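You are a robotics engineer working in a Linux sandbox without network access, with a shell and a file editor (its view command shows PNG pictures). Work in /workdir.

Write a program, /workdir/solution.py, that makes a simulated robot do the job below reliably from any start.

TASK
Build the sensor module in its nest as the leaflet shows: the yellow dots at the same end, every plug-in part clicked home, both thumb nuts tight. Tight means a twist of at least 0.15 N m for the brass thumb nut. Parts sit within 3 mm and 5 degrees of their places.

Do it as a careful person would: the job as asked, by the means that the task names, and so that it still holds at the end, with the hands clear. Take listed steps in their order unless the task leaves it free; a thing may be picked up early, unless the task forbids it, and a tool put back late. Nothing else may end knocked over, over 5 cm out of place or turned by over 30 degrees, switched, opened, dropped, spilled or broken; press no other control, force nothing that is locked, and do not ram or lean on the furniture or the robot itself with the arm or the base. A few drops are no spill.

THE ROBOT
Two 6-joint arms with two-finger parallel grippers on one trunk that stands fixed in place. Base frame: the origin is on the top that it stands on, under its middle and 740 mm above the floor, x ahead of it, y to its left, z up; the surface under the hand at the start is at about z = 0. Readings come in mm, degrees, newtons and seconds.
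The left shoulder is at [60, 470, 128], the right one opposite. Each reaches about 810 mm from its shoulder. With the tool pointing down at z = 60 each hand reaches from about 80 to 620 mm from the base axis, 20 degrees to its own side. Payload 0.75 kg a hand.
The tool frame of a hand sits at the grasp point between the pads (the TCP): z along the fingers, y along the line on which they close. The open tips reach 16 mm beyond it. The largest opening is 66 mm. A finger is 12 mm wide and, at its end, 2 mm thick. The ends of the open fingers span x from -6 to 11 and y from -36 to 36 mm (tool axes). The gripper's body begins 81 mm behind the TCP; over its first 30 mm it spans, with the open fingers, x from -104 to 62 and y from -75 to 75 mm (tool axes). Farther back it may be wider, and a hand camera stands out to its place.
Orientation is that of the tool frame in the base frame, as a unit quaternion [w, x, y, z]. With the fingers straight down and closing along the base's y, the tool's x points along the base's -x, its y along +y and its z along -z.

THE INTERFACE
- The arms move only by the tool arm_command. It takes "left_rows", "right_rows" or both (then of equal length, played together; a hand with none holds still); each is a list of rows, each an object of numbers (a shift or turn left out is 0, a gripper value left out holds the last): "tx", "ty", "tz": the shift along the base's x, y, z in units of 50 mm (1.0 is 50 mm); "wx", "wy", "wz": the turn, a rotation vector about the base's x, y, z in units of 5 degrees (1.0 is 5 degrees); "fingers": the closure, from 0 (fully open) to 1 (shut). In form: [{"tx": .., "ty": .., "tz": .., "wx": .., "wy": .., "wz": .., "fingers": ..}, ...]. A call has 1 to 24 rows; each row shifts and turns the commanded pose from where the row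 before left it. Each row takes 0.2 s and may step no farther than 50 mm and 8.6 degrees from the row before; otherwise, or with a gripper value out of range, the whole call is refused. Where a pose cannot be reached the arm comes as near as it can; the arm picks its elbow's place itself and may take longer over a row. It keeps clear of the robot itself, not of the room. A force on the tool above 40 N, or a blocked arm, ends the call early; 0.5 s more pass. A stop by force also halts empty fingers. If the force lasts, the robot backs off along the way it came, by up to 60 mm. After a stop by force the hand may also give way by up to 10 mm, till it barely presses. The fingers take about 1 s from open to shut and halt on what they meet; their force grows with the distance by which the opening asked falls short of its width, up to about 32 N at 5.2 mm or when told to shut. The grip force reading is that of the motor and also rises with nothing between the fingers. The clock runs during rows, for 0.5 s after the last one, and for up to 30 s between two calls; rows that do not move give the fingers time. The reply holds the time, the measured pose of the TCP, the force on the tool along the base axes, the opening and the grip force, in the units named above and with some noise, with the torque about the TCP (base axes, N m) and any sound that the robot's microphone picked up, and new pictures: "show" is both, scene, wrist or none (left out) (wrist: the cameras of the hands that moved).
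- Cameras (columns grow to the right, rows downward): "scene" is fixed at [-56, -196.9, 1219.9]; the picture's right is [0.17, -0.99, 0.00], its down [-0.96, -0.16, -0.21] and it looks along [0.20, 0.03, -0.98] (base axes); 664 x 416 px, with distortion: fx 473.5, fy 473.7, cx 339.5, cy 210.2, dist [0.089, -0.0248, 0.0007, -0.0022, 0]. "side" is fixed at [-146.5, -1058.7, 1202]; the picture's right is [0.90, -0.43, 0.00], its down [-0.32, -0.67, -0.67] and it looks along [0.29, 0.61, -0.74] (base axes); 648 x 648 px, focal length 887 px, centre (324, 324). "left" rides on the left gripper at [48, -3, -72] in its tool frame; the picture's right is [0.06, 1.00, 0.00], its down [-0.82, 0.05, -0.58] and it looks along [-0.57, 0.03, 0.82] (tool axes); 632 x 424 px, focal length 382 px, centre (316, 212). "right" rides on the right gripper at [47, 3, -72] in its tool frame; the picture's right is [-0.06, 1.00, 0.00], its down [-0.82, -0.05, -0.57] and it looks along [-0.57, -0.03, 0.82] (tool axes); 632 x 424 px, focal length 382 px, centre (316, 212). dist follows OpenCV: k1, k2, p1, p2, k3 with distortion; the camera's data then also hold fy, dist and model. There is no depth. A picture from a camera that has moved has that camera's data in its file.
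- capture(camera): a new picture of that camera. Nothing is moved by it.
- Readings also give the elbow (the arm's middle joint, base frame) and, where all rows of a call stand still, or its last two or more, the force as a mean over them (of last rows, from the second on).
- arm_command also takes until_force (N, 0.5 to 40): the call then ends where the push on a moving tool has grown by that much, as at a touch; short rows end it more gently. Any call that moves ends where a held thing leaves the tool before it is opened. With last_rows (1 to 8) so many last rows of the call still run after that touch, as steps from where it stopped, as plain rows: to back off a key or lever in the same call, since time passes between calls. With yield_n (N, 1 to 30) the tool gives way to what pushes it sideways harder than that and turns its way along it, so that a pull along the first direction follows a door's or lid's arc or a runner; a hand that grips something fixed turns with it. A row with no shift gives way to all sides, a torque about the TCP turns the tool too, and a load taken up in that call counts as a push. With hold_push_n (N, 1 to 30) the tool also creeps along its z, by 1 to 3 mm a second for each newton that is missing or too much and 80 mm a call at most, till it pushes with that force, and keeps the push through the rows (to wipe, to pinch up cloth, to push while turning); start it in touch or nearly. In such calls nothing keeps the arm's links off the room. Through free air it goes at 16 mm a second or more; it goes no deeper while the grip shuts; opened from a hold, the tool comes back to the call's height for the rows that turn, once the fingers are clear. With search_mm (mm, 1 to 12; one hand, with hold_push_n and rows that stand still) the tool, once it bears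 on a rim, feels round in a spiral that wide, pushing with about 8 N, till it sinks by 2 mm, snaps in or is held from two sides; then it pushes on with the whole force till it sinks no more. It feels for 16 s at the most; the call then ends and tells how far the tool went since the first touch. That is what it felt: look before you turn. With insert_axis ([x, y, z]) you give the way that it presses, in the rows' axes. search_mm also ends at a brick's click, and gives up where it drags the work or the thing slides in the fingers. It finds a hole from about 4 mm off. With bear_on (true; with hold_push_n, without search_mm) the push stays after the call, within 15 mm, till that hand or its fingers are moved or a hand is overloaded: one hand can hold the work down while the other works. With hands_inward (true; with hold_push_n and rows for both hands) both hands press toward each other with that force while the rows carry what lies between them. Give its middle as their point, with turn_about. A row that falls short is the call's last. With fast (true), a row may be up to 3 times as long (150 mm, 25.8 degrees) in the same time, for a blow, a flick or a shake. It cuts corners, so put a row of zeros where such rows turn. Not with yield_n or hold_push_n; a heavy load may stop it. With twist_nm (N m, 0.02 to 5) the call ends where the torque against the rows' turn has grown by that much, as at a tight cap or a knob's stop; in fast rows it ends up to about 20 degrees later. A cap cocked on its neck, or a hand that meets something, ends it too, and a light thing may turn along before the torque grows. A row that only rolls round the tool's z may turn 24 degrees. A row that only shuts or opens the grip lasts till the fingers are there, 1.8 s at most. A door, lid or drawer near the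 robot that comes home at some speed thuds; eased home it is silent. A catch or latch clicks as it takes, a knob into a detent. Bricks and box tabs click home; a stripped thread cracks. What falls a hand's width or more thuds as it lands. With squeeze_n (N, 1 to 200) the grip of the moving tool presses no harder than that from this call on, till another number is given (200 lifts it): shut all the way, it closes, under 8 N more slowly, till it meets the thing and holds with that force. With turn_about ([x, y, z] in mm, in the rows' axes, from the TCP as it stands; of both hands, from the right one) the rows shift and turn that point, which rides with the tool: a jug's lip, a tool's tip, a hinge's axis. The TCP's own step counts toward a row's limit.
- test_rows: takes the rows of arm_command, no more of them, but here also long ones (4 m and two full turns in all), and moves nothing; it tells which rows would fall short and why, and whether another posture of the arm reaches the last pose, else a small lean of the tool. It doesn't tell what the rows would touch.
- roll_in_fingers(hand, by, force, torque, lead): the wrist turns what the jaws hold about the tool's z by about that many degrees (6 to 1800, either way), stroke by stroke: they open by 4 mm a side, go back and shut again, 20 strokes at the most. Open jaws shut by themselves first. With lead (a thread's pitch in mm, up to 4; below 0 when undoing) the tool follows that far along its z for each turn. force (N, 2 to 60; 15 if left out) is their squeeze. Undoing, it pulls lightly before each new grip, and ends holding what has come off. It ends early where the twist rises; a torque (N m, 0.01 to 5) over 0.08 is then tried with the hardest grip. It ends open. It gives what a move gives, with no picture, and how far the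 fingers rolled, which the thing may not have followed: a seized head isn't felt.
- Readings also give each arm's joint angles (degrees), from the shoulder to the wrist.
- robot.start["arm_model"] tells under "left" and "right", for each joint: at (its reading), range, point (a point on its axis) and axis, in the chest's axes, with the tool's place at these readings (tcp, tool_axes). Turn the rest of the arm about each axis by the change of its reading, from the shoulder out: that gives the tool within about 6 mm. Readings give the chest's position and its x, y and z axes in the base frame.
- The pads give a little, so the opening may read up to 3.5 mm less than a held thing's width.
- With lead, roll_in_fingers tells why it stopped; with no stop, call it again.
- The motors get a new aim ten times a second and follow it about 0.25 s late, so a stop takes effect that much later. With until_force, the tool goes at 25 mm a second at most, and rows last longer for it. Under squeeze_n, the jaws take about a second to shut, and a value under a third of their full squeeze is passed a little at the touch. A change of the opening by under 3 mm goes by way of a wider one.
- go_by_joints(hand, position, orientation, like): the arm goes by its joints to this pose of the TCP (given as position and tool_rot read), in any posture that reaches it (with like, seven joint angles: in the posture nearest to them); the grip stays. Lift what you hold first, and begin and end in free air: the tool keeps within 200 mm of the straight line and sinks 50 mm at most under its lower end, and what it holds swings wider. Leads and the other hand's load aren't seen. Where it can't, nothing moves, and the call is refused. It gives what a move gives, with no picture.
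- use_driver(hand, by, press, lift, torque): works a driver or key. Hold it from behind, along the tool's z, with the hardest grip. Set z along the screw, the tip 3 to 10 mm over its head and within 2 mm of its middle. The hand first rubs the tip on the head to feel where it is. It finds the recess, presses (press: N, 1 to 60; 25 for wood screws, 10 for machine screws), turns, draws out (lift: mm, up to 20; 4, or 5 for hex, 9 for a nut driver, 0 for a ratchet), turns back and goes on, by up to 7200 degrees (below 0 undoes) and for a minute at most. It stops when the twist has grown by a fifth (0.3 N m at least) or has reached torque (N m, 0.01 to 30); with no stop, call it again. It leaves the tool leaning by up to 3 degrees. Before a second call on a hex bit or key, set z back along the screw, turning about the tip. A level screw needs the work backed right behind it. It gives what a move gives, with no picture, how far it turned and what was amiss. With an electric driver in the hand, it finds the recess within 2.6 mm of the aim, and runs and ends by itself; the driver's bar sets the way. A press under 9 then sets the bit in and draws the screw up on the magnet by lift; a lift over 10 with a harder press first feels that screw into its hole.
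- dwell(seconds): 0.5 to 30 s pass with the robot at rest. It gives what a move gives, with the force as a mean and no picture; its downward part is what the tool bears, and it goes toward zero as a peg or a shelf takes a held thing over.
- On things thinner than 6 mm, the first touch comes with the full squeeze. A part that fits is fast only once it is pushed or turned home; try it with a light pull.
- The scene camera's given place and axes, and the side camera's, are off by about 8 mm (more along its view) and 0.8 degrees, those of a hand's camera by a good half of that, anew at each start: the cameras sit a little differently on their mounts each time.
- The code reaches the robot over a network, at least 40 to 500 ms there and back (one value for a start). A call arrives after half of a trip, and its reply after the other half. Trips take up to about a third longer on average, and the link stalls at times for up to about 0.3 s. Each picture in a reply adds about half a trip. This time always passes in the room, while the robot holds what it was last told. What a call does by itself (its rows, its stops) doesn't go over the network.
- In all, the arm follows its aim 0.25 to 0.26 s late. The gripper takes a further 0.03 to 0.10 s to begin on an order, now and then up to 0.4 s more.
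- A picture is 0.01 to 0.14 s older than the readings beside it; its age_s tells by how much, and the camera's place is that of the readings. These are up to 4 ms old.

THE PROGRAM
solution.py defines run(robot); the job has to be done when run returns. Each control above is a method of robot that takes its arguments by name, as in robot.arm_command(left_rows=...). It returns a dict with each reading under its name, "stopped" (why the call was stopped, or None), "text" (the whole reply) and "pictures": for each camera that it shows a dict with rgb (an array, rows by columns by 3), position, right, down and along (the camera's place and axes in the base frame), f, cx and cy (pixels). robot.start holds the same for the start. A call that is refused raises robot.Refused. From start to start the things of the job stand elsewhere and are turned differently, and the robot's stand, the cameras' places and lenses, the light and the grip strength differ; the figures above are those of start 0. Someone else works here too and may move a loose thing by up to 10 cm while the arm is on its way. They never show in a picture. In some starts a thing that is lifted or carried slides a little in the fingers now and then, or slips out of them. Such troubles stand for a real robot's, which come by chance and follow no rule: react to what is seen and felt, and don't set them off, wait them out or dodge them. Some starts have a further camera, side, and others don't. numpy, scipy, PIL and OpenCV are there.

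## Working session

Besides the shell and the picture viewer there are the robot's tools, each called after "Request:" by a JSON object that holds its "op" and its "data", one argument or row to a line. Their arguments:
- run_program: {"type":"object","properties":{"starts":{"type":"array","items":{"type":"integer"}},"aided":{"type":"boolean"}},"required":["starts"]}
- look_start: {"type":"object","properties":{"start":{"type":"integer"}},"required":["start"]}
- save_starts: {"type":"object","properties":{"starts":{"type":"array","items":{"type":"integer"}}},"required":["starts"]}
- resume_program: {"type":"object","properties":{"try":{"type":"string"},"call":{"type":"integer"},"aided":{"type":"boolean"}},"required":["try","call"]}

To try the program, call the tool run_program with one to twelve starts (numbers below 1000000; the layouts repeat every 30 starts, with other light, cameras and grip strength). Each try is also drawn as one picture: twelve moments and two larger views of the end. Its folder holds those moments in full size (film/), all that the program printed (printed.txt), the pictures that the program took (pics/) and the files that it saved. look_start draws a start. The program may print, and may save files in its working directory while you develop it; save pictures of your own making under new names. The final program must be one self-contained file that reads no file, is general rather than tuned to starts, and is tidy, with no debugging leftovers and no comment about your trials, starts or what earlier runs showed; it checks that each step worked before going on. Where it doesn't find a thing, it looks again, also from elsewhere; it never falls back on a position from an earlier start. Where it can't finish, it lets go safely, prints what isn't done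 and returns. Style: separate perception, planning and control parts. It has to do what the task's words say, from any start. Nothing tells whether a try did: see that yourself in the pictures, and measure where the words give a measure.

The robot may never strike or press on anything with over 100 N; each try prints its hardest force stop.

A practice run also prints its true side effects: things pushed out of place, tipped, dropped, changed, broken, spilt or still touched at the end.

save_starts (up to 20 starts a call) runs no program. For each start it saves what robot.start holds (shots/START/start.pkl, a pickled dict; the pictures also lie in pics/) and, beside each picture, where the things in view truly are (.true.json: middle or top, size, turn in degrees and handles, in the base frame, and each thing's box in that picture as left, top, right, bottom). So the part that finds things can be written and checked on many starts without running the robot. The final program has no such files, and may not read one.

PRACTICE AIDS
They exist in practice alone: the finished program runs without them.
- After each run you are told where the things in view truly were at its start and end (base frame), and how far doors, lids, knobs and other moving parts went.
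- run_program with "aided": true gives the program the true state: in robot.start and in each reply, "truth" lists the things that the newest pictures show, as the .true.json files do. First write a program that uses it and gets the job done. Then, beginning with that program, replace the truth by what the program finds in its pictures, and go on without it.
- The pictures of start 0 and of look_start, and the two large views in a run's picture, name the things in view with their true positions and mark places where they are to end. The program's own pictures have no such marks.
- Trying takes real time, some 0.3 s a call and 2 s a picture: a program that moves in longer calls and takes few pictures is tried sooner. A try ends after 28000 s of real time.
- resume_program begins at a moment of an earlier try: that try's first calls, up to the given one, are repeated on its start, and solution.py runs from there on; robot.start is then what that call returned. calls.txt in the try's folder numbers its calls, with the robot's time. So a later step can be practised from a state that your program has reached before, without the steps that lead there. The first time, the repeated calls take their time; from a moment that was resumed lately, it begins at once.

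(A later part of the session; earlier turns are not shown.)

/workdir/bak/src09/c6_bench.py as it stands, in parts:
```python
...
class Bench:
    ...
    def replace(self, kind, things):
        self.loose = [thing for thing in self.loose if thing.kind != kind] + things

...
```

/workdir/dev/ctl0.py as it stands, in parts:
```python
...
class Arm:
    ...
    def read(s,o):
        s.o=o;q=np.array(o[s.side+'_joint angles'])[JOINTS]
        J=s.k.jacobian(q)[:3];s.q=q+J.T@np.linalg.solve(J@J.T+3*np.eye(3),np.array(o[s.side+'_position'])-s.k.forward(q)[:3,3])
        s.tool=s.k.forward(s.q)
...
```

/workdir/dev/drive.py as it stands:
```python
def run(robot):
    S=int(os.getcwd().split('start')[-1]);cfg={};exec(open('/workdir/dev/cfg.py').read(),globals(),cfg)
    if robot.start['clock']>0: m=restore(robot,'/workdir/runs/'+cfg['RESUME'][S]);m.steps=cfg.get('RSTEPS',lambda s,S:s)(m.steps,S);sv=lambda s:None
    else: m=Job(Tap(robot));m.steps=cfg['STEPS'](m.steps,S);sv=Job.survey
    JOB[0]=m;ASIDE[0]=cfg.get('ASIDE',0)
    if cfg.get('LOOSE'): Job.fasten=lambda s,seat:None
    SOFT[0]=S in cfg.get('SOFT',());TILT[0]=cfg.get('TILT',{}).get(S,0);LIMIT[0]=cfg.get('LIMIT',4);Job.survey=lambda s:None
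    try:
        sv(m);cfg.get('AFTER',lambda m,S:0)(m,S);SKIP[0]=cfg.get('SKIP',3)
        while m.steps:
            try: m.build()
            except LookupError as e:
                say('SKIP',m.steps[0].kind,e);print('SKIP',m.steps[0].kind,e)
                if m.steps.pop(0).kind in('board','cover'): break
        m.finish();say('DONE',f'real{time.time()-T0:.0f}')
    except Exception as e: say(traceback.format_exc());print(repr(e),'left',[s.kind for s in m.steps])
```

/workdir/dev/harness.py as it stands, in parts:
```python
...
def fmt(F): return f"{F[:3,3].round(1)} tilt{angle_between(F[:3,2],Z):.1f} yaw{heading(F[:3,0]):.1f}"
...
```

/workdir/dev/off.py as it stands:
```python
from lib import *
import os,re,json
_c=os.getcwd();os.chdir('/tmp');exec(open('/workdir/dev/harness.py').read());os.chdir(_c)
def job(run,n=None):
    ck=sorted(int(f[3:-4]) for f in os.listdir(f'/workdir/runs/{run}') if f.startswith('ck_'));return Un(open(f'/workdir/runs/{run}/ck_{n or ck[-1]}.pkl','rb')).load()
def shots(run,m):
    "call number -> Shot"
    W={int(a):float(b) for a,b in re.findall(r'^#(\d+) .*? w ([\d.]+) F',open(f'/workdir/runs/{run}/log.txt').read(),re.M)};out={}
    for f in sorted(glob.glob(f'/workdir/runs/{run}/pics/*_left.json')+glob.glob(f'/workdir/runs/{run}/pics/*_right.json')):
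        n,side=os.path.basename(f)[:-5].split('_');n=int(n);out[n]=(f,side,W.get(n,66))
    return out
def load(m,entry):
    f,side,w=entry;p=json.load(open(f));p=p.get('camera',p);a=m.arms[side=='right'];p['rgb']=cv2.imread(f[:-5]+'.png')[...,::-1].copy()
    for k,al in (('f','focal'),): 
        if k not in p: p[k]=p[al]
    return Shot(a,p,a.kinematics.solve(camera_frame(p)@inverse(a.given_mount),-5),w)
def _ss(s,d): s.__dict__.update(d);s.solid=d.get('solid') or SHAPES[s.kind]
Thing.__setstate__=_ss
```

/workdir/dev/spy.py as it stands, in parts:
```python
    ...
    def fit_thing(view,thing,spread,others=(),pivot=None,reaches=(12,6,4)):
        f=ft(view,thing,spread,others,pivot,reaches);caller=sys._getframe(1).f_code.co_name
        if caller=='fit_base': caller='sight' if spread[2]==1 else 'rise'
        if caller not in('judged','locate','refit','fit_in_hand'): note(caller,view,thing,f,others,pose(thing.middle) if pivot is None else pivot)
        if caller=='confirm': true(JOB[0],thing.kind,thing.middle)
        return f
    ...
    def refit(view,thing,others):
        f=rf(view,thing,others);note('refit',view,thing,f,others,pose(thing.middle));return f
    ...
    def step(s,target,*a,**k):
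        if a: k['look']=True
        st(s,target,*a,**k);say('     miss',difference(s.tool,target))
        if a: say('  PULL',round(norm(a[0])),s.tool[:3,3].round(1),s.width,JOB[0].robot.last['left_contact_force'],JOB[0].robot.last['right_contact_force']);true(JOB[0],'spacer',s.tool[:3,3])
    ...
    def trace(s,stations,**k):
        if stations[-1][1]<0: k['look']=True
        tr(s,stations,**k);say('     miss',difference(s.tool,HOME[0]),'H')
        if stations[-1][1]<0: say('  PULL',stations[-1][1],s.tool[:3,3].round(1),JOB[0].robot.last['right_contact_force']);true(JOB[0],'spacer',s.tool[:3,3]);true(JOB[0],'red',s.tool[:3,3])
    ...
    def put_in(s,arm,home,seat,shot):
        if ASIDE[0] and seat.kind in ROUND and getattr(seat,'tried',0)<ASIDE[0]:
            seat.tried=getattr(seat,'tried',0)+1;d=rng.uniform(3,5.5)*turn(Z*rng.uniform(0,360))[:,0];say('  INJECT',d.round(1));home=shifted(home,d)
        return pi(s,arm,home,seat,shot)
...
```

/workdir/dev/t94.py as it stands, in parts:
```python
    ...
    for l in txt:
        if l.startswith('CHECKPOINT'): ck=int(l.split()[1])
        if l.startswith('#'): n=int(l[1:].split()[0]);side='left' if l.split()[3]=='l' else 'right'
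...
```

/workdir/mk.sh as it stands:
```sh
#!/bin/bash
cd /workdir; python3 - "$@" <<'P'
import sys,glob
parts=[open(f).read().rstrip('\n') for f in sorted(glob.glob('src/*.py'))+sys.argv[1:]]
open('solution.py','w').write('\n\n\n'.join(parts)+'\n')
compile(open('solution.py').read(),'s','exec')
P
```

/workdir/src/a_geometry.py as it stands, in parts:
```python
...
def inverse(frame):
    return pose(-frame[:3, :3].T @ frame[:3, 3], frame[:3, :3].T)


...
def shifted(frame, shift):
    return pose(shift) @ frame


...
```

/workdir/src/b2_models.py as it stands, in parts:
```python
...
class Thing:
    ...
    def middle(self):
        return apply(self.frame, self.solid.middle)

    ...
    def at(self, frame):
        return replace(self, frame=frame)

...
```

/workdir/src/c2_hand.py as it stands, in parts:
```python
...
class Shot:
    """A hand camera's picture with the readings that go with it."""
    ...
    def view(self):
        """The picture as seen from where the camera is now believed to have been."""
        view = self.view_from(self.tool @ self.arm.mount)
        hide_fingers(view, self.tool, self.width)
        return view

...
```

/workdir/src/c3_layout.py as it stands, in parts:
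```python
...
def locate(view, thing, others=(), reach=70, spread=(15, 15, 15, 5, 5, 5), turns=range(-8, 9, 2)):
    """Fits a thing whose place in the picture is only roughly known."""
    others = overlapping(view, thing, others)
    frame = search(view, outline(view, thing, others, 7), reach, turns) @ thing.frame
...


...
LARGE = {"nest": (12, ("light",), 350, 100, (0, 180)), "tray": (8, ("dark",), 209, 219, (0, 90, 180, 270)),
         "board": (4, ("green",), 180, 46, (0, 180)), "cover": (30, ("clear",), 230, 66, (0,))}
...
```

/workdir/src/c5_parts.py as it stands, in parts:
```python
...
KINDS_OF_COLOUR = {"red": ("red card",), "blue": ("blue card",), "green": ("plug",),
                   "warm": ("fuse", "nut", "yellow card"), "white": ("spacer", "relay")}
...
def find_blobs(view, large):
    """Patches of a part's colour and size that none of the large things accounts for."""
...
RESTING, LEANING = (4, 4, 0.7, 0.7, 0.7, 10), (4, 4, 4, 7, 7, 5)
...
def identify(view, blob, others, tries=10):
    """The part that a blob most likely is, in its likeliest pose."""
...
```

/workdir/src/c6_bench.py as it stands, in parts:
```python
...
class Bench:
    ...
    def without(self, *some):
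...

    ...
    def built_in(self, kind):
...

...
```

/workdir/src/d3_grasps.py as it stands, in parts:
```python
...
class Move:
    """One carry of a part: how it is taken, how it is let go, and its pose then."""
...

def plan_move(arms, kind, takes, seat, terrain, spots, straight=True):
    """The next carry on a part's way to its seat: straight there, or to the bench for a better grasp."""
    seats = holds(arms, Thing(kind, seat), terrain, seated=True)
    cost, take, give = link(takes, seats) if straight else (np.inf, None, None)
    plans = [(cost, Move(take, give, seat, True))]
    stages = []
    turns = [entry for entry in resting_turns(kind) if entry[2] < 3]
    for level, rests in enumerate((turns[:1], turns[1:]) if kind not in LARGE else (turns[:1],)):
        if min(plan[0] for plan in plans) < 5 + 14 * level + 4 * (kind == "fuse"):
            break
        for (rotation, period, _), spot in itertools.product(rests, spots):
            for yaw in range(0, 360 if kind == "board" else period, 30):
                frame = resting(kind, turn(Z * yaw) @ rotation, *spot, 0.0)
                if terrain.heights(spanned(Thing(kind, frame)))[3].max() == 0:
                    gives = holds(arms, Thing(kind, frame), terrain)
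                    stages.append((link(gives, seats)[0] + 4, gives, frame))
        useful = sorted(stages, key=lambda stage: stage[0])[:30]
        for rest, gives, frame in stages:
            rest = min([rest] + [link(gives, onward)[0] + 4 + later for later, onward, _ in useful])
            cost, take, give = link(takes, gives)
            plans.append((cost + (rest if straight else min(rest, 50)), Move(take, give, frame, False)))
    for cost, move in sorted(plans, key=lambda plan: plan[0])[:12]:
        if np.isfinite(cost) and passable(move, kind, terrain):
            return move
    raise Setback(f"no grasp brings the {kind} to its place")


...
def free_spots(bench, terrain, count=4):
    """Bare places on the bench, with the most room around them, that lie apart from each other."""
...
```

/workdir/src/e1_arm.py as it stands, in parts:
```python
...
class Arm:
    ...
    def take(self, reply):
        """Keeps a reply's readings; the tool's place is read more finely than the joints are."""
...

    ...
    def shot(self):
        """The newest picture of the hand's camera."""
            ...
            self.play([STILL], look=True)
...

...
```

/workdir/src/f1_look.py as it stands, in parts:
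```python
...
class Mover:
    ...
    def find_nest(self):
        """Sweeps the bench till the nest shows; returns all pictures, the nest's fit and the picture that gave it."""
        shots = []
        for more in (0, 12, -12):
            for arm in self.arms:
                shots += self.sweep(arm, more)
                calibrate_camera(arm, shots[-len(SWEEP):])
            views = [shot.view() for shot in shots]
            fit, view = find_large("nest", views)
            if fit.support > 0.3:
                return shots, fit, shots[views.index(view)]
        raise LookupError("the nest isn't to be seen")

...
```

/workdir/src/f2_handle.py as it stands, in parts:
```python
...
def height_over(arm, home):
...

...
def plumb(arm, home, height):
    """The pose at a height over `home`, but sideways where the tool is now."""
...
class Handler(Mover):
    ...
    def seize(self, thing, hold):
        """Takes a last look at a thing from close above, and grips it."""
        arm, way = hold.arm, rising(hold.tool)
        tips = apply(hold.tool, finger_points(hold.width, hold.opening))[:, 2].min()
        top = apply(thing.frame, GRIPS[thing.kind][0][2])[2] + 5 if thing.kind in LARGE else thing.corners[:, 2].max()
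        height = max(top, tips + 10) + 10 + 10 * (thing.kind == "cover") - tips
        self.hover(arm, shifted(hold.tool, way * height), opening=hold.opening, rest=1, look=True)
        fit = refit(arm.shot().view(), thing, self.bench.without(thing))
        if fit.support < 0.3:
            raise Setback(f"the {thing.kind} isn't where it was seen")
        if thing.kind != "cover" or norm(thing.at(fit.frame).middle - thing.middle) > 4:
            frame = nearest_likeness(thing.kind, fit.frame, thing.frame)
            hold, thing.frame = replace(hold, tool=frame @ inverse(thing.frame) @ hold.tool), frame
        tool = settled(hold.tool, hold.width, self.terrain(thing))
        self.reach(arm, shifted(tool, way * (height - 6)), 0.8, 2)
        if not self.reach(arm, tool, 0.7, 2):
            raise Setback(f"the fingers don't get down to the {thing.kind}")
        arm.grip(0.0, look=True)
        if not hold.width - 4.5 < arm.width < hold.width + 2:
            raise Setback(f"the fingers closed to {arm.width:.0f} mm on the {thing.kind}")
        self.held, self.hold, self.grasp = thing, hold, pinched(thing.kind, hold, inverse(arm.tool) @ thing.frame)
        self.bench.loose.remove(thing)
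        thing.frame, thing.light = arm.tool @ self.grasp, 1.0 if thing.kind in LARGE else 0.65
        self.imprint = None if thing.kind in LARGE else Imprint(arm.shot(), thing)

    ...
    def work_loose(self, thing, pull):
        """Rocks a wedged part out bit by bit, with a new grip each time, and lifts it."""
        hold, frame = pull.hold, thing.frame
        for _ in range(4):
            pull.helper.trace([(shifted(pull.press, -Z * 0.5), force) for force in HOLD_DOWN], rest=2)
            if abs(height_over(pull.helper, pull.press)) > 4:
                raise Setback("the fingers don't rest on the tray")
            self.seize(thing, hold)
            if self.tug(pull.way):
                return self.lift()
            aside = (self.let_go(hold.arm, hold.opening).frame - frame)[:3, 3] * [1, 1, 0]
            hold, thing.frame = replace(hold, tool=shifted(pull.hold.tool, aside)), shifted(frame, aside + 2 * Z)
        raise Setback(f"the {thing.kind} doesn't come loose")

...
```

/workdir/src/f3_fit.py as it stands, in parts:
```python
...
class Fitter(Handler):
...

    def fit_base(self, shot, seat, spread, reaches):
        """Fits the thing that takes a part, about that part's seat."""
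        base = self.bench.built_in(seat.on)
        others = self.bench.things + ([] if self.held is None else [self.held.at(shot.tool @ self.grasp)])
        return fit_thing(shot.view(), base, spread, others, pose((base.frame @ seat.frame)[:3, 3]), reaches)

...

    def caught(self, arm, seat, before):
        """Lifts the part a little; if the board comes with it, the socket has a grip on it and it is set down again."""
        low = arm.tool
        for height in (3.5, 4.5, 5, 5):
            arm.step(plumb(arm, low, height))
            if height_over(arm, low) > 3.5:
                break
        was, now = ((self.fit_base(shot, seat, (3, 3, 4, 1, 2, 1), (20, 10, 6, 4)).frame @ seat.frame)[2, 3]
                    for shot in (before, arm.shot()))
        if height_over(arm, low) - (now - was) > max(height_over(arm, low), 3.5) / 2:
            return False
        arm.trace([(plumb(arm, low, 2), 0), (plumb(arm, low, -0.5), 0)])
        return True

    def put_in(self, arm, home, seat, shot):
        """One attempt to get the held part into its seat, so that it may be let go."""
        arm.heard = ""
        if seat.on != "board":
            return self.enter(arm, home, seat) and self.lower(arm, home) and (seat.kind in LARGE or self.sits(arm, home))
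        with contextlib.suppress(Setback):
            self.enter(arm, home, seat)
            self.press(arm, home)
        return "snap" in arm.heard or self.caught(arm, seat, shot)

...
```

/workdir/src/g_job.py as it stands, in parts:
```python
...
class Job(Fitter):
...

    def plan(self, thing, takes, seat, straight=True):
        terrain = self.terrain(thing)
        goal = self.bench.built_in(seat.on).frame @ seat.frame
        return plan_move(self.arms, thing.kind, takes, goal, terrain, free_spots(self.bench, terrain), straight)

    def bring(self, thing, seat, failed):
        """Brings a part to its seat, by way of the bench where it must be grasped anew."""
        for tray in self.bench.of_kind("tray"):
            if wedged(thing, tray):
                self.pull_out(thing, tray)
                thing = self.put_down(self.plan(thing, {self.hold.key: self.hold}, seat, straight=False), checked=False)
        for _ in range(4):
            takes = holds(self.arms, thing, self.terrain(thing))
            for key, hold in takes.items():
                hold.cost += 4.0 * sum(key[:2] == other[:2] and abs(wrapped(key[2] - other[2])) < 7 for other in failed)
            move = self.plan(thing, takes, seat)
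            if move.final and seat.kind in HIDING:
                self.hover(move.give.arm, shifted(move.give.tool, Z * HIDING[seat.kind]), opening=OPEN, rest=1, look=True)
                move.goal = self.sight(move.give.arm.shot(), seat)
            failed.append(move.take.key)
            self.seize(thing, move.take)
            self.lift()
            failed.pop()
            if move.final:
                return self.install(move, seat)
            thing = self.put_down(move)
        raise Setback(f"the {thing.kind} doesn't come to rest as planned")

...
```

View /tmp/m.png

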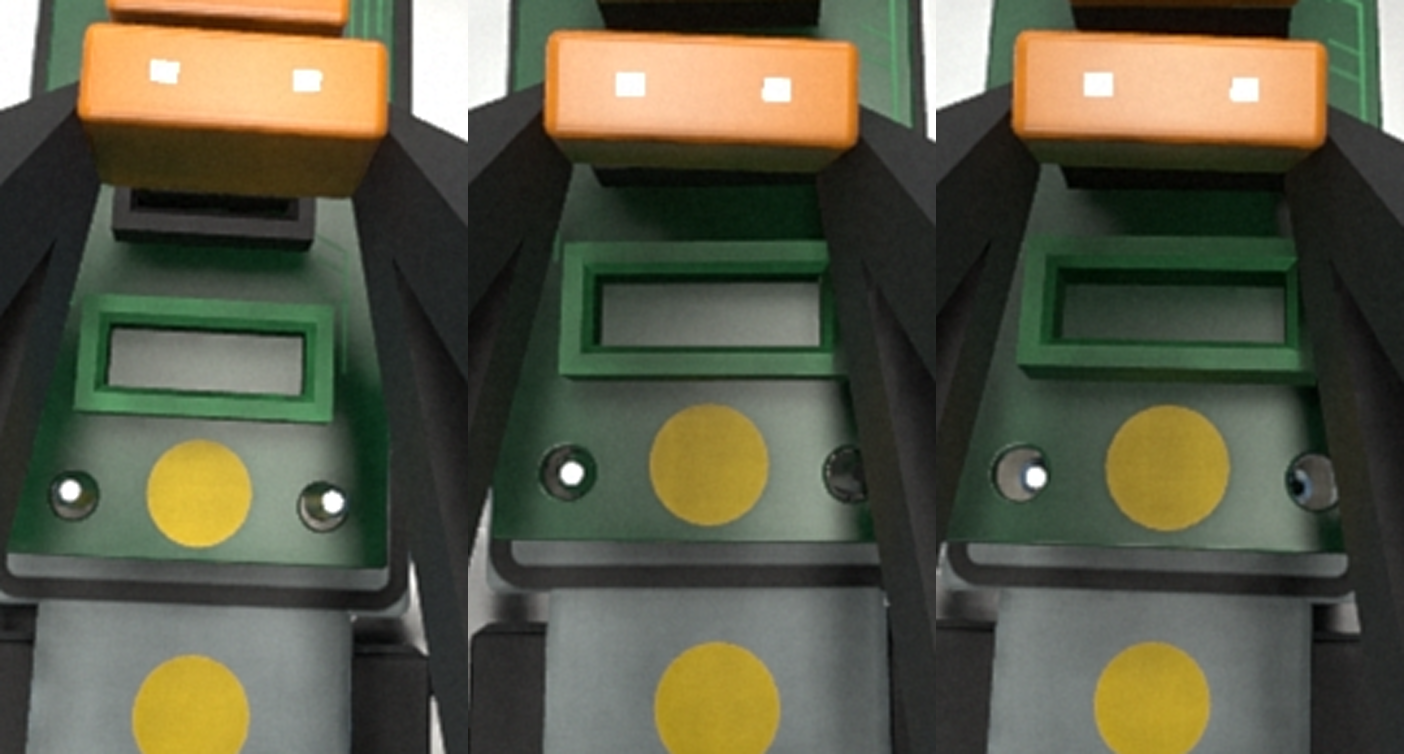

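```bash
cd /workdir && cat > dev/t97.py <<'EOF'
from off import *
part=int(sys.argv[1])
logs=sorted(glob.glob('/workdir/runs/03[1346]*/log.txt'))[part::2]
for L in logs:
    run=L.split('/')[-2];ck=None;pair=[];cnt=0
    for l in open(L).read().splitlines():
        if l.startswith('CHECKPOINT'): ck=int(l.split()[1])
        if l.startswith('#'): side='left' if l.split()[3]=='l' else 'right'
        if 'fit rise' in l: pair.append(l.split()[-1][:4])
        if 'CAUGHT' in l and len(pair)>=2:
            cnt+=1
            try:
                m=job(run,ck);board=m.bench.built_in('board');d=pickle.load(open(f'/workdir/runs/{run}/shots/{pair[-1]}.fit','rb'));d0=pickle.load(open(f'/workdir/runs/{run}/shots/{pair[-2]}.fit','rb'))
                o=pickle.load(open(f'/workdir/runs/{run}/shots/{d["n"]}.pkl','rb'));p=o['pictures'][side];p['rgb']=cv2.imdecode(p['rgb'],1)
                a=m.arms[side=='right'];a.take(o);v=Shot(a,p,a.reading,a.width).view()
                others=[Thing(k,f) for k,f in d['others']];pv=d['pivot'];loc=inverse(board.frame)@pv
                was=(d0['result']@loc)[2,3];out=[]
                for base,dz in ((board.frame,0),(d0['result'],0),(d0['result'],4.5),(d0['result'],8)):
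                    f=fit_thing(v,board.at(shifted(base,Z*dz)),(3,3,4,1,2,1),others,shifted(pv,Z*dz),(20,10,6,4));out.append(f'{f.support:.2f}/{(f.frame@loc)[2,3]-was:+.1f}')
                print(run,l.split()[-1],*out,flush=True)
            except Exception as e: print(run,'err',repr(e)[:80])
            pair=[]
            if cnt>9: break
EOF
cd dev; (timeout 100 python t97.py 0 > /tmp/a0 2>&1 &) ; timeout 100 python t97.py 1 > /tmp/a1 2>&1; sleep 3; cat /tmp/a0 /tmp/a1
```

```text
031_start50 False 0.41/-0.4 0.41/-0.4 0.41/-0.3 0.41/-0.3
034_start41 False 0.56/+0.7 0.56/+0.7 0.56/+0.7 0.56/+0.7
036_start60 False 0.58/+0.1 0.58/+0.1 0.58/+0.2 0.58/+0.2
031_start47 False 0.51/-0.2 0.51/-0.2 0.51/-0.2 0.51/-0.2
031_start58 False 0.48/-0.5 0.48/-0.5 0.20/+3.8 0.10/+10.8
031_start58 False 0.46/-0.7 0.45/-0.7 0.46/-0.7 0.46/-0.7
034_start38 True 0.53/+5.7 0.53/+5.7 0.53/+5.8 0.53/+5.8
034_start38 True 0.47/+7.5 0.47/+7.5 0.47/+7.5 0.47/+7.5
034_start38 True 0.43/+2.2 0.43/+2.2 0.43/+2.3 0.43/+2.3
034_start38 False 0.31/+1.8 0.32/+1.9 0.32/+2.0 0.24/+1.5
034_start38 False 0.23/+0.2 0.23/+0.1 0.23/+0.1 0.23/+0.2
034_start38 False 0.23/+0.4 0.24/+0.3 0.24/+0.4 0.24/+0.4
034_start38 False 0.22/+0.2 0.22/+0.1 0.22/+0.2 0.22/+0.2
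034_start38 False 0.24/-0.3 0.24/-0.4 0.24/-0.4 0.24/-0.3
034_start38 False 0.23/+0.4 0.24/+0.3 0.24/+0.3 0.24/+0.4
034_start38 False 0.24/+0.1 0.24/+0.1 0.24/+0.2 0.20/+13.7
034_start44 True 0.54/+6.4 0.54/+6.4 0.54/+6.4 0.54/+6.4
034_start46 False 0.49/-0.2 0.49/-0.2 0.49/-0.1 0.48/-0.1
036_start70 False 0.51/+0.2 0.51/+0.2 0.51/+0.3 0.51/+0.3
036_start98 True 0.60/+4.4 0.60/+4.4 0.60/+4.5 0.60/+4.5
036_start98 True 0.51/+4.0 0.51/+4.0 0.51/+4.0 0.51/+4.0
036_start98 True 0.45/+6.3 0.26/+7.1 0.45/+6.3 0.45/+6.3
036_start98 False 0.53/-0.4 0.53/-0.4 0.53/-0.4 0.53/-0.4
036_start98 True 0.48/+3.5 0.48/+3.5 0.48/+3.5 0.48/+3.5
036_start98 True 0.43/+4.7 0.43/+4.7 0.43/+4.7 0.43/+4.7
036_start98 True 0.55/+4.9 0.54/+4.9 0.54/+4.9 0.54/+4.9
036_start98 True 0.43/+5.4 0.43/+5.4 0.43/+5.5 0.44/+5.6
```

```bash
cd /workdir && python - <<'EOF'
def sub(f,a,b):
    s=open(f).read();assert s.count(a)==1,(f,a,s.count(a));open(f,'w').write(s.replace(a,b))
s=open('src/f3_fit.py').read();i=s.index('    def caught(self');j=s.index('    def put_in(self')
s=s[:i]+'''    def socket_height(self, shot, seat):
        """How high a socket lies by a picture, be the board at rest or lifted."""
        fits = [self.fit_base(shot, seat, (3, 3, 4, 1, 2, 1), (20, 10, 6, 4), lift) for lift in (0, 5)]
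        return (max(fits, key=lambda fit: fit.support).frame @ seat.frame)[2, 3]

    def caught(self, arm, seat, before):
        """Lifts the part bit by bit; if the board comes with it, the socket has a grip on it and it is set down again."""
        low, at_rest = arm.tool, self.socket_height(before, seat)
        for lift in (3.0, 6.5):
            for more in (0.5, 1.5, 2, 2):
                if height_over(arm, low) < lift:
                    arm.step(plumb(arm, low, lift + more))
            if self.socket_height(arm.shot(), seat) > at_rest + 1.6:
                arm.trace([(plumb(arm, low, 2), 0), (plumb(arm, low, -0.5), 0)])
                return True
        return False

'''+s[j:];open('src/f3_fit.py','w').write(s)
sub('src/f3_fit.py','''    def fit_base(self, shot, seat, spread, reaches):
        """Fits the thing that takes a part, about that part's seat."""
        base = self.bench.built_in(seat.on)
''','''    def fit_base(self, shot, seat, spread, reaches, lift=0):
        """Fits the thing that takes a part, about that part's seat."""
        base = self.bench.built_in(seat.on)
        base = base.at(shifted(base.frame, Z * lift))
''')
sub('src/g_job.py','''        for _ in range(4):
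            takes''','''        for haste in (0, 0, 10, 20):
            takes''')
sub('src/g_job.py','move = self.plan(thing, takes, seat)','move = self.plan(thing, takes, seat, haste=haste)')
sub('src/g_job.py','failed.pop()','failed.clear()')
sub('src/g_job.py','def plan(self, thing, takes, seat, straight=True):','def plan(self, thing, takes, seat, **options):')
sub('src/g_job.py','free_spots(self.bench, terrain), straight)','free_spots(self.bench, terrain), **options)')
sub('src/d3_grasps.py','''spots, straight=True):
    """The next carry on a part's way to its seat: straight there, or to the bench for a better grasp."""''','''spots, straight=True, haste=0):
    """The next carry on a part's way to its seat: straight there, which haste favours, or to the bench for a better grasp."""''')
sub('src/d3_grasps.py','plans = [(cost, Move(take, give, seat, True))]','plans = [(cost - haste, Move(take, give, seat, True))]')
sub('src/f2_handle.py','''        fit = refit(arm.shot().view(), thing, self.bench.without(thing))
        if fit.support < 0.3:
''','''        view, others = arm.shot().view(), self.bench.without(thing)
        fit = refit(view, thing, others)
        if fit.support < 0.3 and thing.kind not in LARGE:
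            fit = refit(view, thing.at(locate(view, thing, others, 40, RESTING).frame), others)
        if fit.support < 0.3:
''')
EOF
grep -n -A8 "def at(self" src/*.py; grep -n -A22 "^def search" src/c1_fit.py
cat > dev/cfg.py <<'EOF'
RESUME={}
STEPS=lambda s,S:[x for x in s if x.kind in('spacer','board','fuse','relay')]
LIMIT=5
SKIP=5
SOFT=(130,132)
EOF
./mk.sh dev/harness.py dev/spy.py dev/drive.py
```

```text
src/b2_models.py:157:    def at(self, frame):
src/b2_models.py-158-        return replace(self, frame=frame)
src/b2_models.py-159-
src/b2_models.py-160-    def distance(self, points):
src/b2_models.py-161-        return self.solid.distance(apply(inverse(self.frame), np.reshape(points, (-1, 3))))
src/b2_models.py-162-
src/b2_models.py-163-    def covers(self, point):
src/b2_models.py-164-        """Whether a point lies within the thing's outline, as seen along its own z."""
src/b2_models.py-165-        local = apply(inverse(self.frame), point)[:2]
188:def search(view, line, reach, turns=(0,)):
189-    """The swing about the eye that brings an outline, up to `reach` pixels off, onto the picture."""
190-    if len(line.points) < 8:
191-        return np.eye(4)
192-    shrink = 3
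193-    span = reach // shrink + 1
194-    small = cv2.resize(view.smooth, None, fx=1 / shrink, fy=1 / shrink, interpolation=cv2.INTER_AREA)
195-    small = contrast(cv2.GaussianBlur(small, (0, 0), 0.8), 0.0)
196-    slopes = 3 * np.concatenate(np.gradient(small, axis=(1, 0)), 2)
197-    slopes[cv2.resize(view.hidden.astype(np.uint8), slopes.shape[1::-1]) > 0] = 0
198-    pad = 2 * span + 20
199-    slopes = np.pad(slopes, ((pad, pad), (pad, pad), (0, 0)))
200-    chosen = slice(None, None, len(line.points) // 250 + 1)
201-    steps = line.steps[chosen] / (line.steps[chosen] ** 2).sum(1, keepdims=True)
202-    middle = line.pixels.mean(0)
203-    best = -1.0, np.zeros(2), 0.0
204-    for angle in turns:
205-        spin = turn(Z * angle)[:2, :2]
206-        cells = np.round(((line.pixels[chosen] - middle) @ spin.T + middle - 1) / shrink).astype(int) + pad
207-        score = np.zeros((2 * span + 1, 2 * span + 1), np.float32)
208-        for (u, v), normal, step in zip(cells, line.normals[chosen] @ spin.T, steps):
209-            window = slopes[v - span:v + span + 1, u - span:u + span + 1]
210-            if window.shape[:2] == score.shape:
```

Request:
{"op": "run_program", "data": {
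  "starts": [130,132],
  "aided": true
}}

```text
start 130: the program ran to its end; ended at 449 s after 236 calls; force stops 0; side effects: none; picture: runs/050_start130/film.png
truly, at the start (base frame, mm): circuit board middle [72.0, -217.0, 5.0], turned -86.0 degrees; clear cover middle [399.0, -423.0, 28.0], turned 103.0 degrees; spacer middle [440.0, 113.0, 7.0], turned -26.0 degrees; spacer middle [174.0, -39.0, 7.0], turned 167.0 degrees; spacer middle [447.0, -22.0, 7.0], turned -104.0 degrees; spacer middle [351.0, 85.0, 7.0], turned -178.0 degrees; terminal plug middle [320.0, 239.0, 20.0], turned 2.0 degrees; blade fuse middle [484.0, 357.0, 5.0], turned 155.0 degrees; blade fuse middle [369.0, -179.0, 5.0], turned -112.0 degrees; relay middle [98.0, 22.0, 16.0], turned 117.0 degrees; red sensor card middle [240.0, 155.0, 25.0], turned -90.0 degrees; blue sensor card middle [300.0, 305.0, 25.0], turned -90.0 degrees; yellow sensor card middle [240.0, 255.0, 25.0], turned -90.0 degrees; terminal plug middle [383.0, 180.0, 20.0], turned 35.0 degrees; brass thumb nut middle [524.0, 216.0, 8.0], turned -144.0 degrees; brass thumb nut middle [438.0, 63.0, 8.0], turned -44.0 degrees
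truly, at the end (base frame, mm): circuit board middle [270.0, -99.0, 47.0], turned -90.0 degrees; clear cover middle [399.0, -423.0, 28.0], turned 103.0 degrees; spacer middle [255.0, -182.0, 35.0], turned -117.0 degrees; spacer middle [255.0, -16.0, 35.0], turned 120.0 degrees; spacer middle [285.0, -182.0, 35.0], turned -125.0 degrees; spacer middle [285.0, -16.0, 35.0], turned 136.0 degrees; terminal plug middle [320.0, 239.0, 20.0], turned 2.0 degrees; blade fuse middle [269.0, -51.0, 59.0], turned -90.0 degrees; blade fuse middle [269.0, -70.0, 58.0], turned -90.0 degrees; relay middle [269.0, -89.0, 61.0], turned -90.0 degrees; red sensor card middle [240.0, 155.0, 25.0], turned -90.0 degrees; blue sensor card middle [300.0, 305.0, 25.0], turned -90.0 degrees; yellow sensor card middle [240.0, 255.0, 25.0], turned -90.0 degrees; terminal plug middle [383.0, 180.0, 20.0], turned 35.0 degrees; brass thumb nut middle [524.0, 216.0, 8.0], turned -144.0 degrees; brass thumb nut middle [438.0, 63.0, 8.0], turned -44.0 degrees

start 132: the program ran to its end; ended at 453 s after 228 calls; force stops 0; side effects: none; picture: runs/050_start132/film.png
truly, at the start (base frame, mm): circuit board middle [79.0, -285.0, 5.0], turned 42.0 degrees; clear cover middle [378.0, -404.0, 28.0], turned -85.0 degrees; spacer middle [489.0, 319.0, 7.0], turned 21.0 degrees; spacer middle [263.0, 221.0, 15.0], turned 159.0 degrees; spacer middle [348.0, 414.0, 15.0], turned 140.0 degrees; spacer middle [404.0, 489.0, 7.0], turned 28.0 degrees; terminal plug middle [300.0, 355.0, 21.0], turned -90.0 degrees; blade fuse middle [93.0, 170.0, 5.0], turned 137.0 degrees; blade fuse middle [308.0, 322.0, 15.0], turned -106.0 degrees; relay middle [389.0, 174.0, 16.0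], turned 24.0 degrees; red sensor card middle [240.0, 255.0, 25.0], turned -90.0 degrees; blue sensor card middle [300.0, 405.0, 25.0], turned -90.0 degrees; yellow sensor card middle [240.0, 355.0, 25.0], turned -90.0 degrees; terminal plug middle [151.0, 350.0, 12.0], turned 58.0 degrees; brass thumb nut middle [409.0, 342.0, 16.0], turned -107.0 degrees; brass thumb nut middle [372.0, 298.0, 16.0], turned -173.0 degrees
truly, at the end (base frame, mm): circuit board middle [270.0, 1.0, 47.0], turned -91.0 degrees; clear cover middle [378.0, -404.0, 28.0], turned -85.0 degrees; spacer middle [284.0, -83.0, 35.0], turned 85.0 degrees; spacer middle [285.0, 84.0, 35.0], turned 125.0 degrees; spacer middle [255.0, 84.0, 35.0], turned 36.0 degrees; spacer middle [254.0, -82.0, 35.0], turned 68.0 degrees; terminal plug middle [300.0, 355.0, 21.0], turned -90.0 degrees; blade fuse middle [269.0, 30.0, 58.0], turned -91.0 degrees; blade fuse middle [270.0, 48.0, 58.0], turned -91.0 degrees; relay middle [269.0, 10.0, 61.0], turned 90.0 degrees; red sensor card middle [240.0, 255.0, 25.0], turned -90.0 degrees; blue sensor card middle [300.0, 405.0, 25.0], turned -90.0 degrees; yellow sensor card middle [240.0, 355.0, 25.0], turned -90.0 degrees; terminal plug middle [151.0, 350.0, 12.0], turned 58.0 degrees; brass thumb nut middle [409.0, 342.0, 16.0], turned -107.0 degrees; brass thumb nut middle [372.0, 298.0, 16.0], turned -173.0 degrees
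```

```bash
cd /workdir; for s in 130 132; do echo == $s; sed -n '/===== relay/,$p' runs/050_start$s/log.txt | grep -E "=====|plan|refit|rise|CAUGHT|LEAN|SETBACK|ENTER|DONE" | cut -c1-130; done; cat > dev/t98.py <<'EOF'
from off import *
m=job('050_start130');R='/workdir/runs/049_start130/pics/%03d_left.json'
for n0,n in ((308,309),(325,326)):
    def raw(n):
        return load(m,(R%n,'left',66 if n==308 else 40))
    v0=raw(n0).view();b=[b for b in find_blobs(v0,m.bench.large) if 'fuse' in KINDS_OF_COLOUR[b.colour]]
    t=identify(v0,min(b,key=lambda b:b.range),[]);print(t.kind,fmt(t.frame),t.middle.round(1),t.doubt)
    v=raw(n).view();f=refit(v,t,[]);print(' refit',round(f.support,2),t.at(f.frame).middle.round(1))
    l=locate(v,t,[],40,RESTING);f=refit(v,t.at(l.frame),[]);print(' wide',round(l.support,2),round(f.support,2),t.at(f.frame).middle.round(1),fmt(f.frame))
EOF
cd dev && python t98.py
```

```text
== 130
===== relay t261 cpu37 real473 rss304
  plan right 0 -20 final cost0.7+0.6 open42,42 tilt20,20 cpu0.0
  fit refit relay sup0.75 n181 [-0.2 -0.2 -0.2  0.8  0.3 -0. ] v032_refit_relay.jpg
  ENTER True [ 0.6 -0.6  2.6]
  fit rise board sup0.54 n148 [-0.7  0.7 -0.1  0.3  1.  -0.1] v035_rise_board.jpg
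  fit rise board sup0.51 n189 [-0.6  0.8 -4.9  0.4  0.9 -0.1] v036_rise_board.jpg
  fit rise board sup0.29 n455 [-0.5  0.7  4.4  0.9 -0.5 -0.1] v037_rise_board.jpg
  fit rise board sup0.31 n461 [-0.5  0.7 -0.6  0.5 -0.3 -0.1] v038_rise_board.jpg
  CAUGHT True
  LEAN -0.4
  LEAN -0.3
===== fuse t301 cpu41 real558 rss304
  plan right 0 90 [ 97.2 -70.3   4.4] tilt90.0 yaw30.0 cost0.2+0.2 open40,40 tilt0,0 cpu2.1
  fit refit fuse sup0.59 n179 [-0.1 -1.  -1.3  0.4 -0.1 -0.3] v044_refit_fuse.jpg
  plan left 0 42 final cost4.0+3.8 open40,40 tilt48,42 cpu0.0
  fit refit fuse sup0.72 n158 [-0.9  1.9 -1.8  0.4 -0.8  0.6] v046_refit_fuse.jpg
  ENTER True [ 1.4 -1.9  2.6]
  fit rise board sup0.46 n304 [ 0.5  3.9 -0.1 -0.3 -0.2  0.4] v049_rise_board.jpg
  fit rise board sup0.46 n304 [ 0.5  3.9 -5.1 -0.3 -0.1  0.4] v050_rise_board.jpg
  fit rise board sup0.51 n540 [ 0.7  3.   4.   1.6 -0.2  0.3] v051_rise_board.jpg
  fit rise board sup0.51 n540 [ 0.7  3.  -1.   1.6 -0.2  0.3] v052_rise_board.jpg
  CAUGHT True
  LEAN -2.1
  LEAN -0.1
===== fuse t388 cpu48 real764 rss304
  plan left 0 42 final cost6.0+3.8 open40,40 tilt48,42 cpu1.9
  fit refit fuse sup0.14 n163 [-0.5  4.4 -0.1 -0.   0.   1.3] v058_refit_fuse.jpg
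  fit refit fuse sup0.75 n160 [ 0.  -0.   0.  -0.3 -0.1 -0.1] v059_refit_fuse.jpg
  ENTER True [ 0.  -0.6  1.4]
  fit rise board sup0.55 n358 [ 1.5  3.4  0.4  0.1 -0.5 -0.2] v062_rise_board.jpg
  fit rise board sup0.55 n357 [ 1.5  3.4 -4.5  0.  -0.5 -0.2] v063_rise_board.jpg
  fit rise board sup0.47 n475 [ 0.4  4.5  5.3  2.1 -1.5  0.1] v064_rise_board.jpg
  fit rise board sup0.47 n475 [ 0.4  4.5  0.4  2.2 -1.5  0.1] v065_rise_board.jpg
  CAUGHT True
  LEAN -2.3
  LEAN -1.0
DONE real922
== 132
===== relay t276 cpu34 real496 rss306
  plan left 0 0 final cost0.0+0.0 open42,42 tilt0,0 cpu0.0
  fit refit relay sup0.60 n190 [ 0.3  0.8  0.3 -0.1  0.2  0.9] v032_refit_relay.jpg
  ENTER True [ 0.3 -0.2  3. ]
  fit rise board sup0.57 n508 [-0.1  0.   0.9  0.   0.2  0.1] v035_rise_board.jpg
  fit rise board sup0.57 n508 [-0.1  0.  -4.   0.   0.2  0.1] v036_rise_board.jpg
  fit rise board sup0.48 n621 [-0.2  0.8  7.8  0.4  0.9  0. ] v037_rise_board.jpg
  fit rise board sup0.48 n621 [-0.2  0.8  2.9  0.4  0.9  0. ] v038_rise_board.jpg
  CAUGHT True
  LEAN -0.7
  LEAN 0.4
===== fuse t328 cpu38 real597 rss306
  plan left 0 48 final cost4.4+4.7 open40,40 tilt42,48 cpu1.7
  fit refit fuse sup0.67 n148 [ 2.1 -0.4 -0.9 -0.4 -0.3 -0.7] v044_refit_fuse.jpg
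  ENTER True [-0.2 -1.6  2.7]
  fit rise board sup0.52 n481 [ 2.2  0.1  2.8 -0.1 -1.2  0.1] v047_rise_board.jpg
  fit rise board sup0.52 n481 [ 2.2  0.1 -2.1 -0.  -1.2  0.1] v048_rise_board.jpg
  fit rise board sup0.49 n591 [ 0.7  0.1  8.4  2.7 -1.6 -0. ] v049_rise_board.jpg
  fit rise board sup0.49 n591 [ 0.7  0.1  3.4  2.7 -1.6 -0. ] v050_rise_board.jpg
  CAUGHT True
  LEAN 1.4
  LEAN -0.9
===== fuse t377 cpu44 real733 rss307
  plan left 0 100 [130.8  77.7   4.4] tilt90.0 yaw150.0 cost0.8+0.4 open40,40 tilt10,10 cpu1.6
  fit refit fuse sup0.63 n165 [ -1.5   0.7   2.7 -11.8   1.5  -1.1] v057_refit_fuse.jpg
  plan left 0 42 final cost4.0+3.2 open40,40 tilt48,42 cpu0.0
  fit refit fuse sup0.67 n153 [ 1.5 -0.9 -1.4  0.4  0.5 -0.3] v059_refit_fuse.jpg
  ENTER True [-0.5 -0.7  2.6]
  fit rise board sup0.43 n396 [ 1.2  0.7  3.1 -0.6 -1.2 -0.2] v062_rise_board.jpg
  fit rise board sup0.43 n409 [ 1.2  0.7 -1.9 -0.6 -1.2 -0.2] v063_rise_board.jpg
  fit rise board sup0.42 n538 [ 1.2  0.5  7.9  1.1 -2.2  0.3] v064_rise_board.jpg
  fit rise board sup0.41 n536 [ 1.2  0.5  2.9  0.9 -2.2  0.3] v065_rise_board.jpg
  CAUGHT True
  LEAN 0.5
  LEAN 0.7
DONE real904
fuse [496.1 352.8   4. ] tilt90.0 yaw-158.7 [484.7 358.    4.1] 0.20859034845280888
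 refit 0.09 [484.  360.6   4. ]
 wide 0.73 0.74 [484.6 363.2  -1. ] [496.  358.   -1.5] tilt87.5 yaw149.4
fuse [445.8 458.6   1.9] tilt90.1 yaw-114.9 [439.5 469.4   1.9] 0.1940192021300004
 refit 0.74 [439.7 469.8  -0.3]
 wide 0.75 0.76 [439.8 469.7  -0.4] [446.2 458.9  -0.7] tilt88.6 yaw153.9
```

```bash
cd /workdir && ./mk.sh && cp -r src bak/src15 && cp solution.py bak/solution_src15_plain.py && python -c "
import ast;s=open('solution.py').read();ast.parse(s);print(len(s.splitlines()),max(map(len,s.splitlines())))"; grep -n "say(\|truth\|open(\|pickle" solution.py
```

```text
2692 126
```

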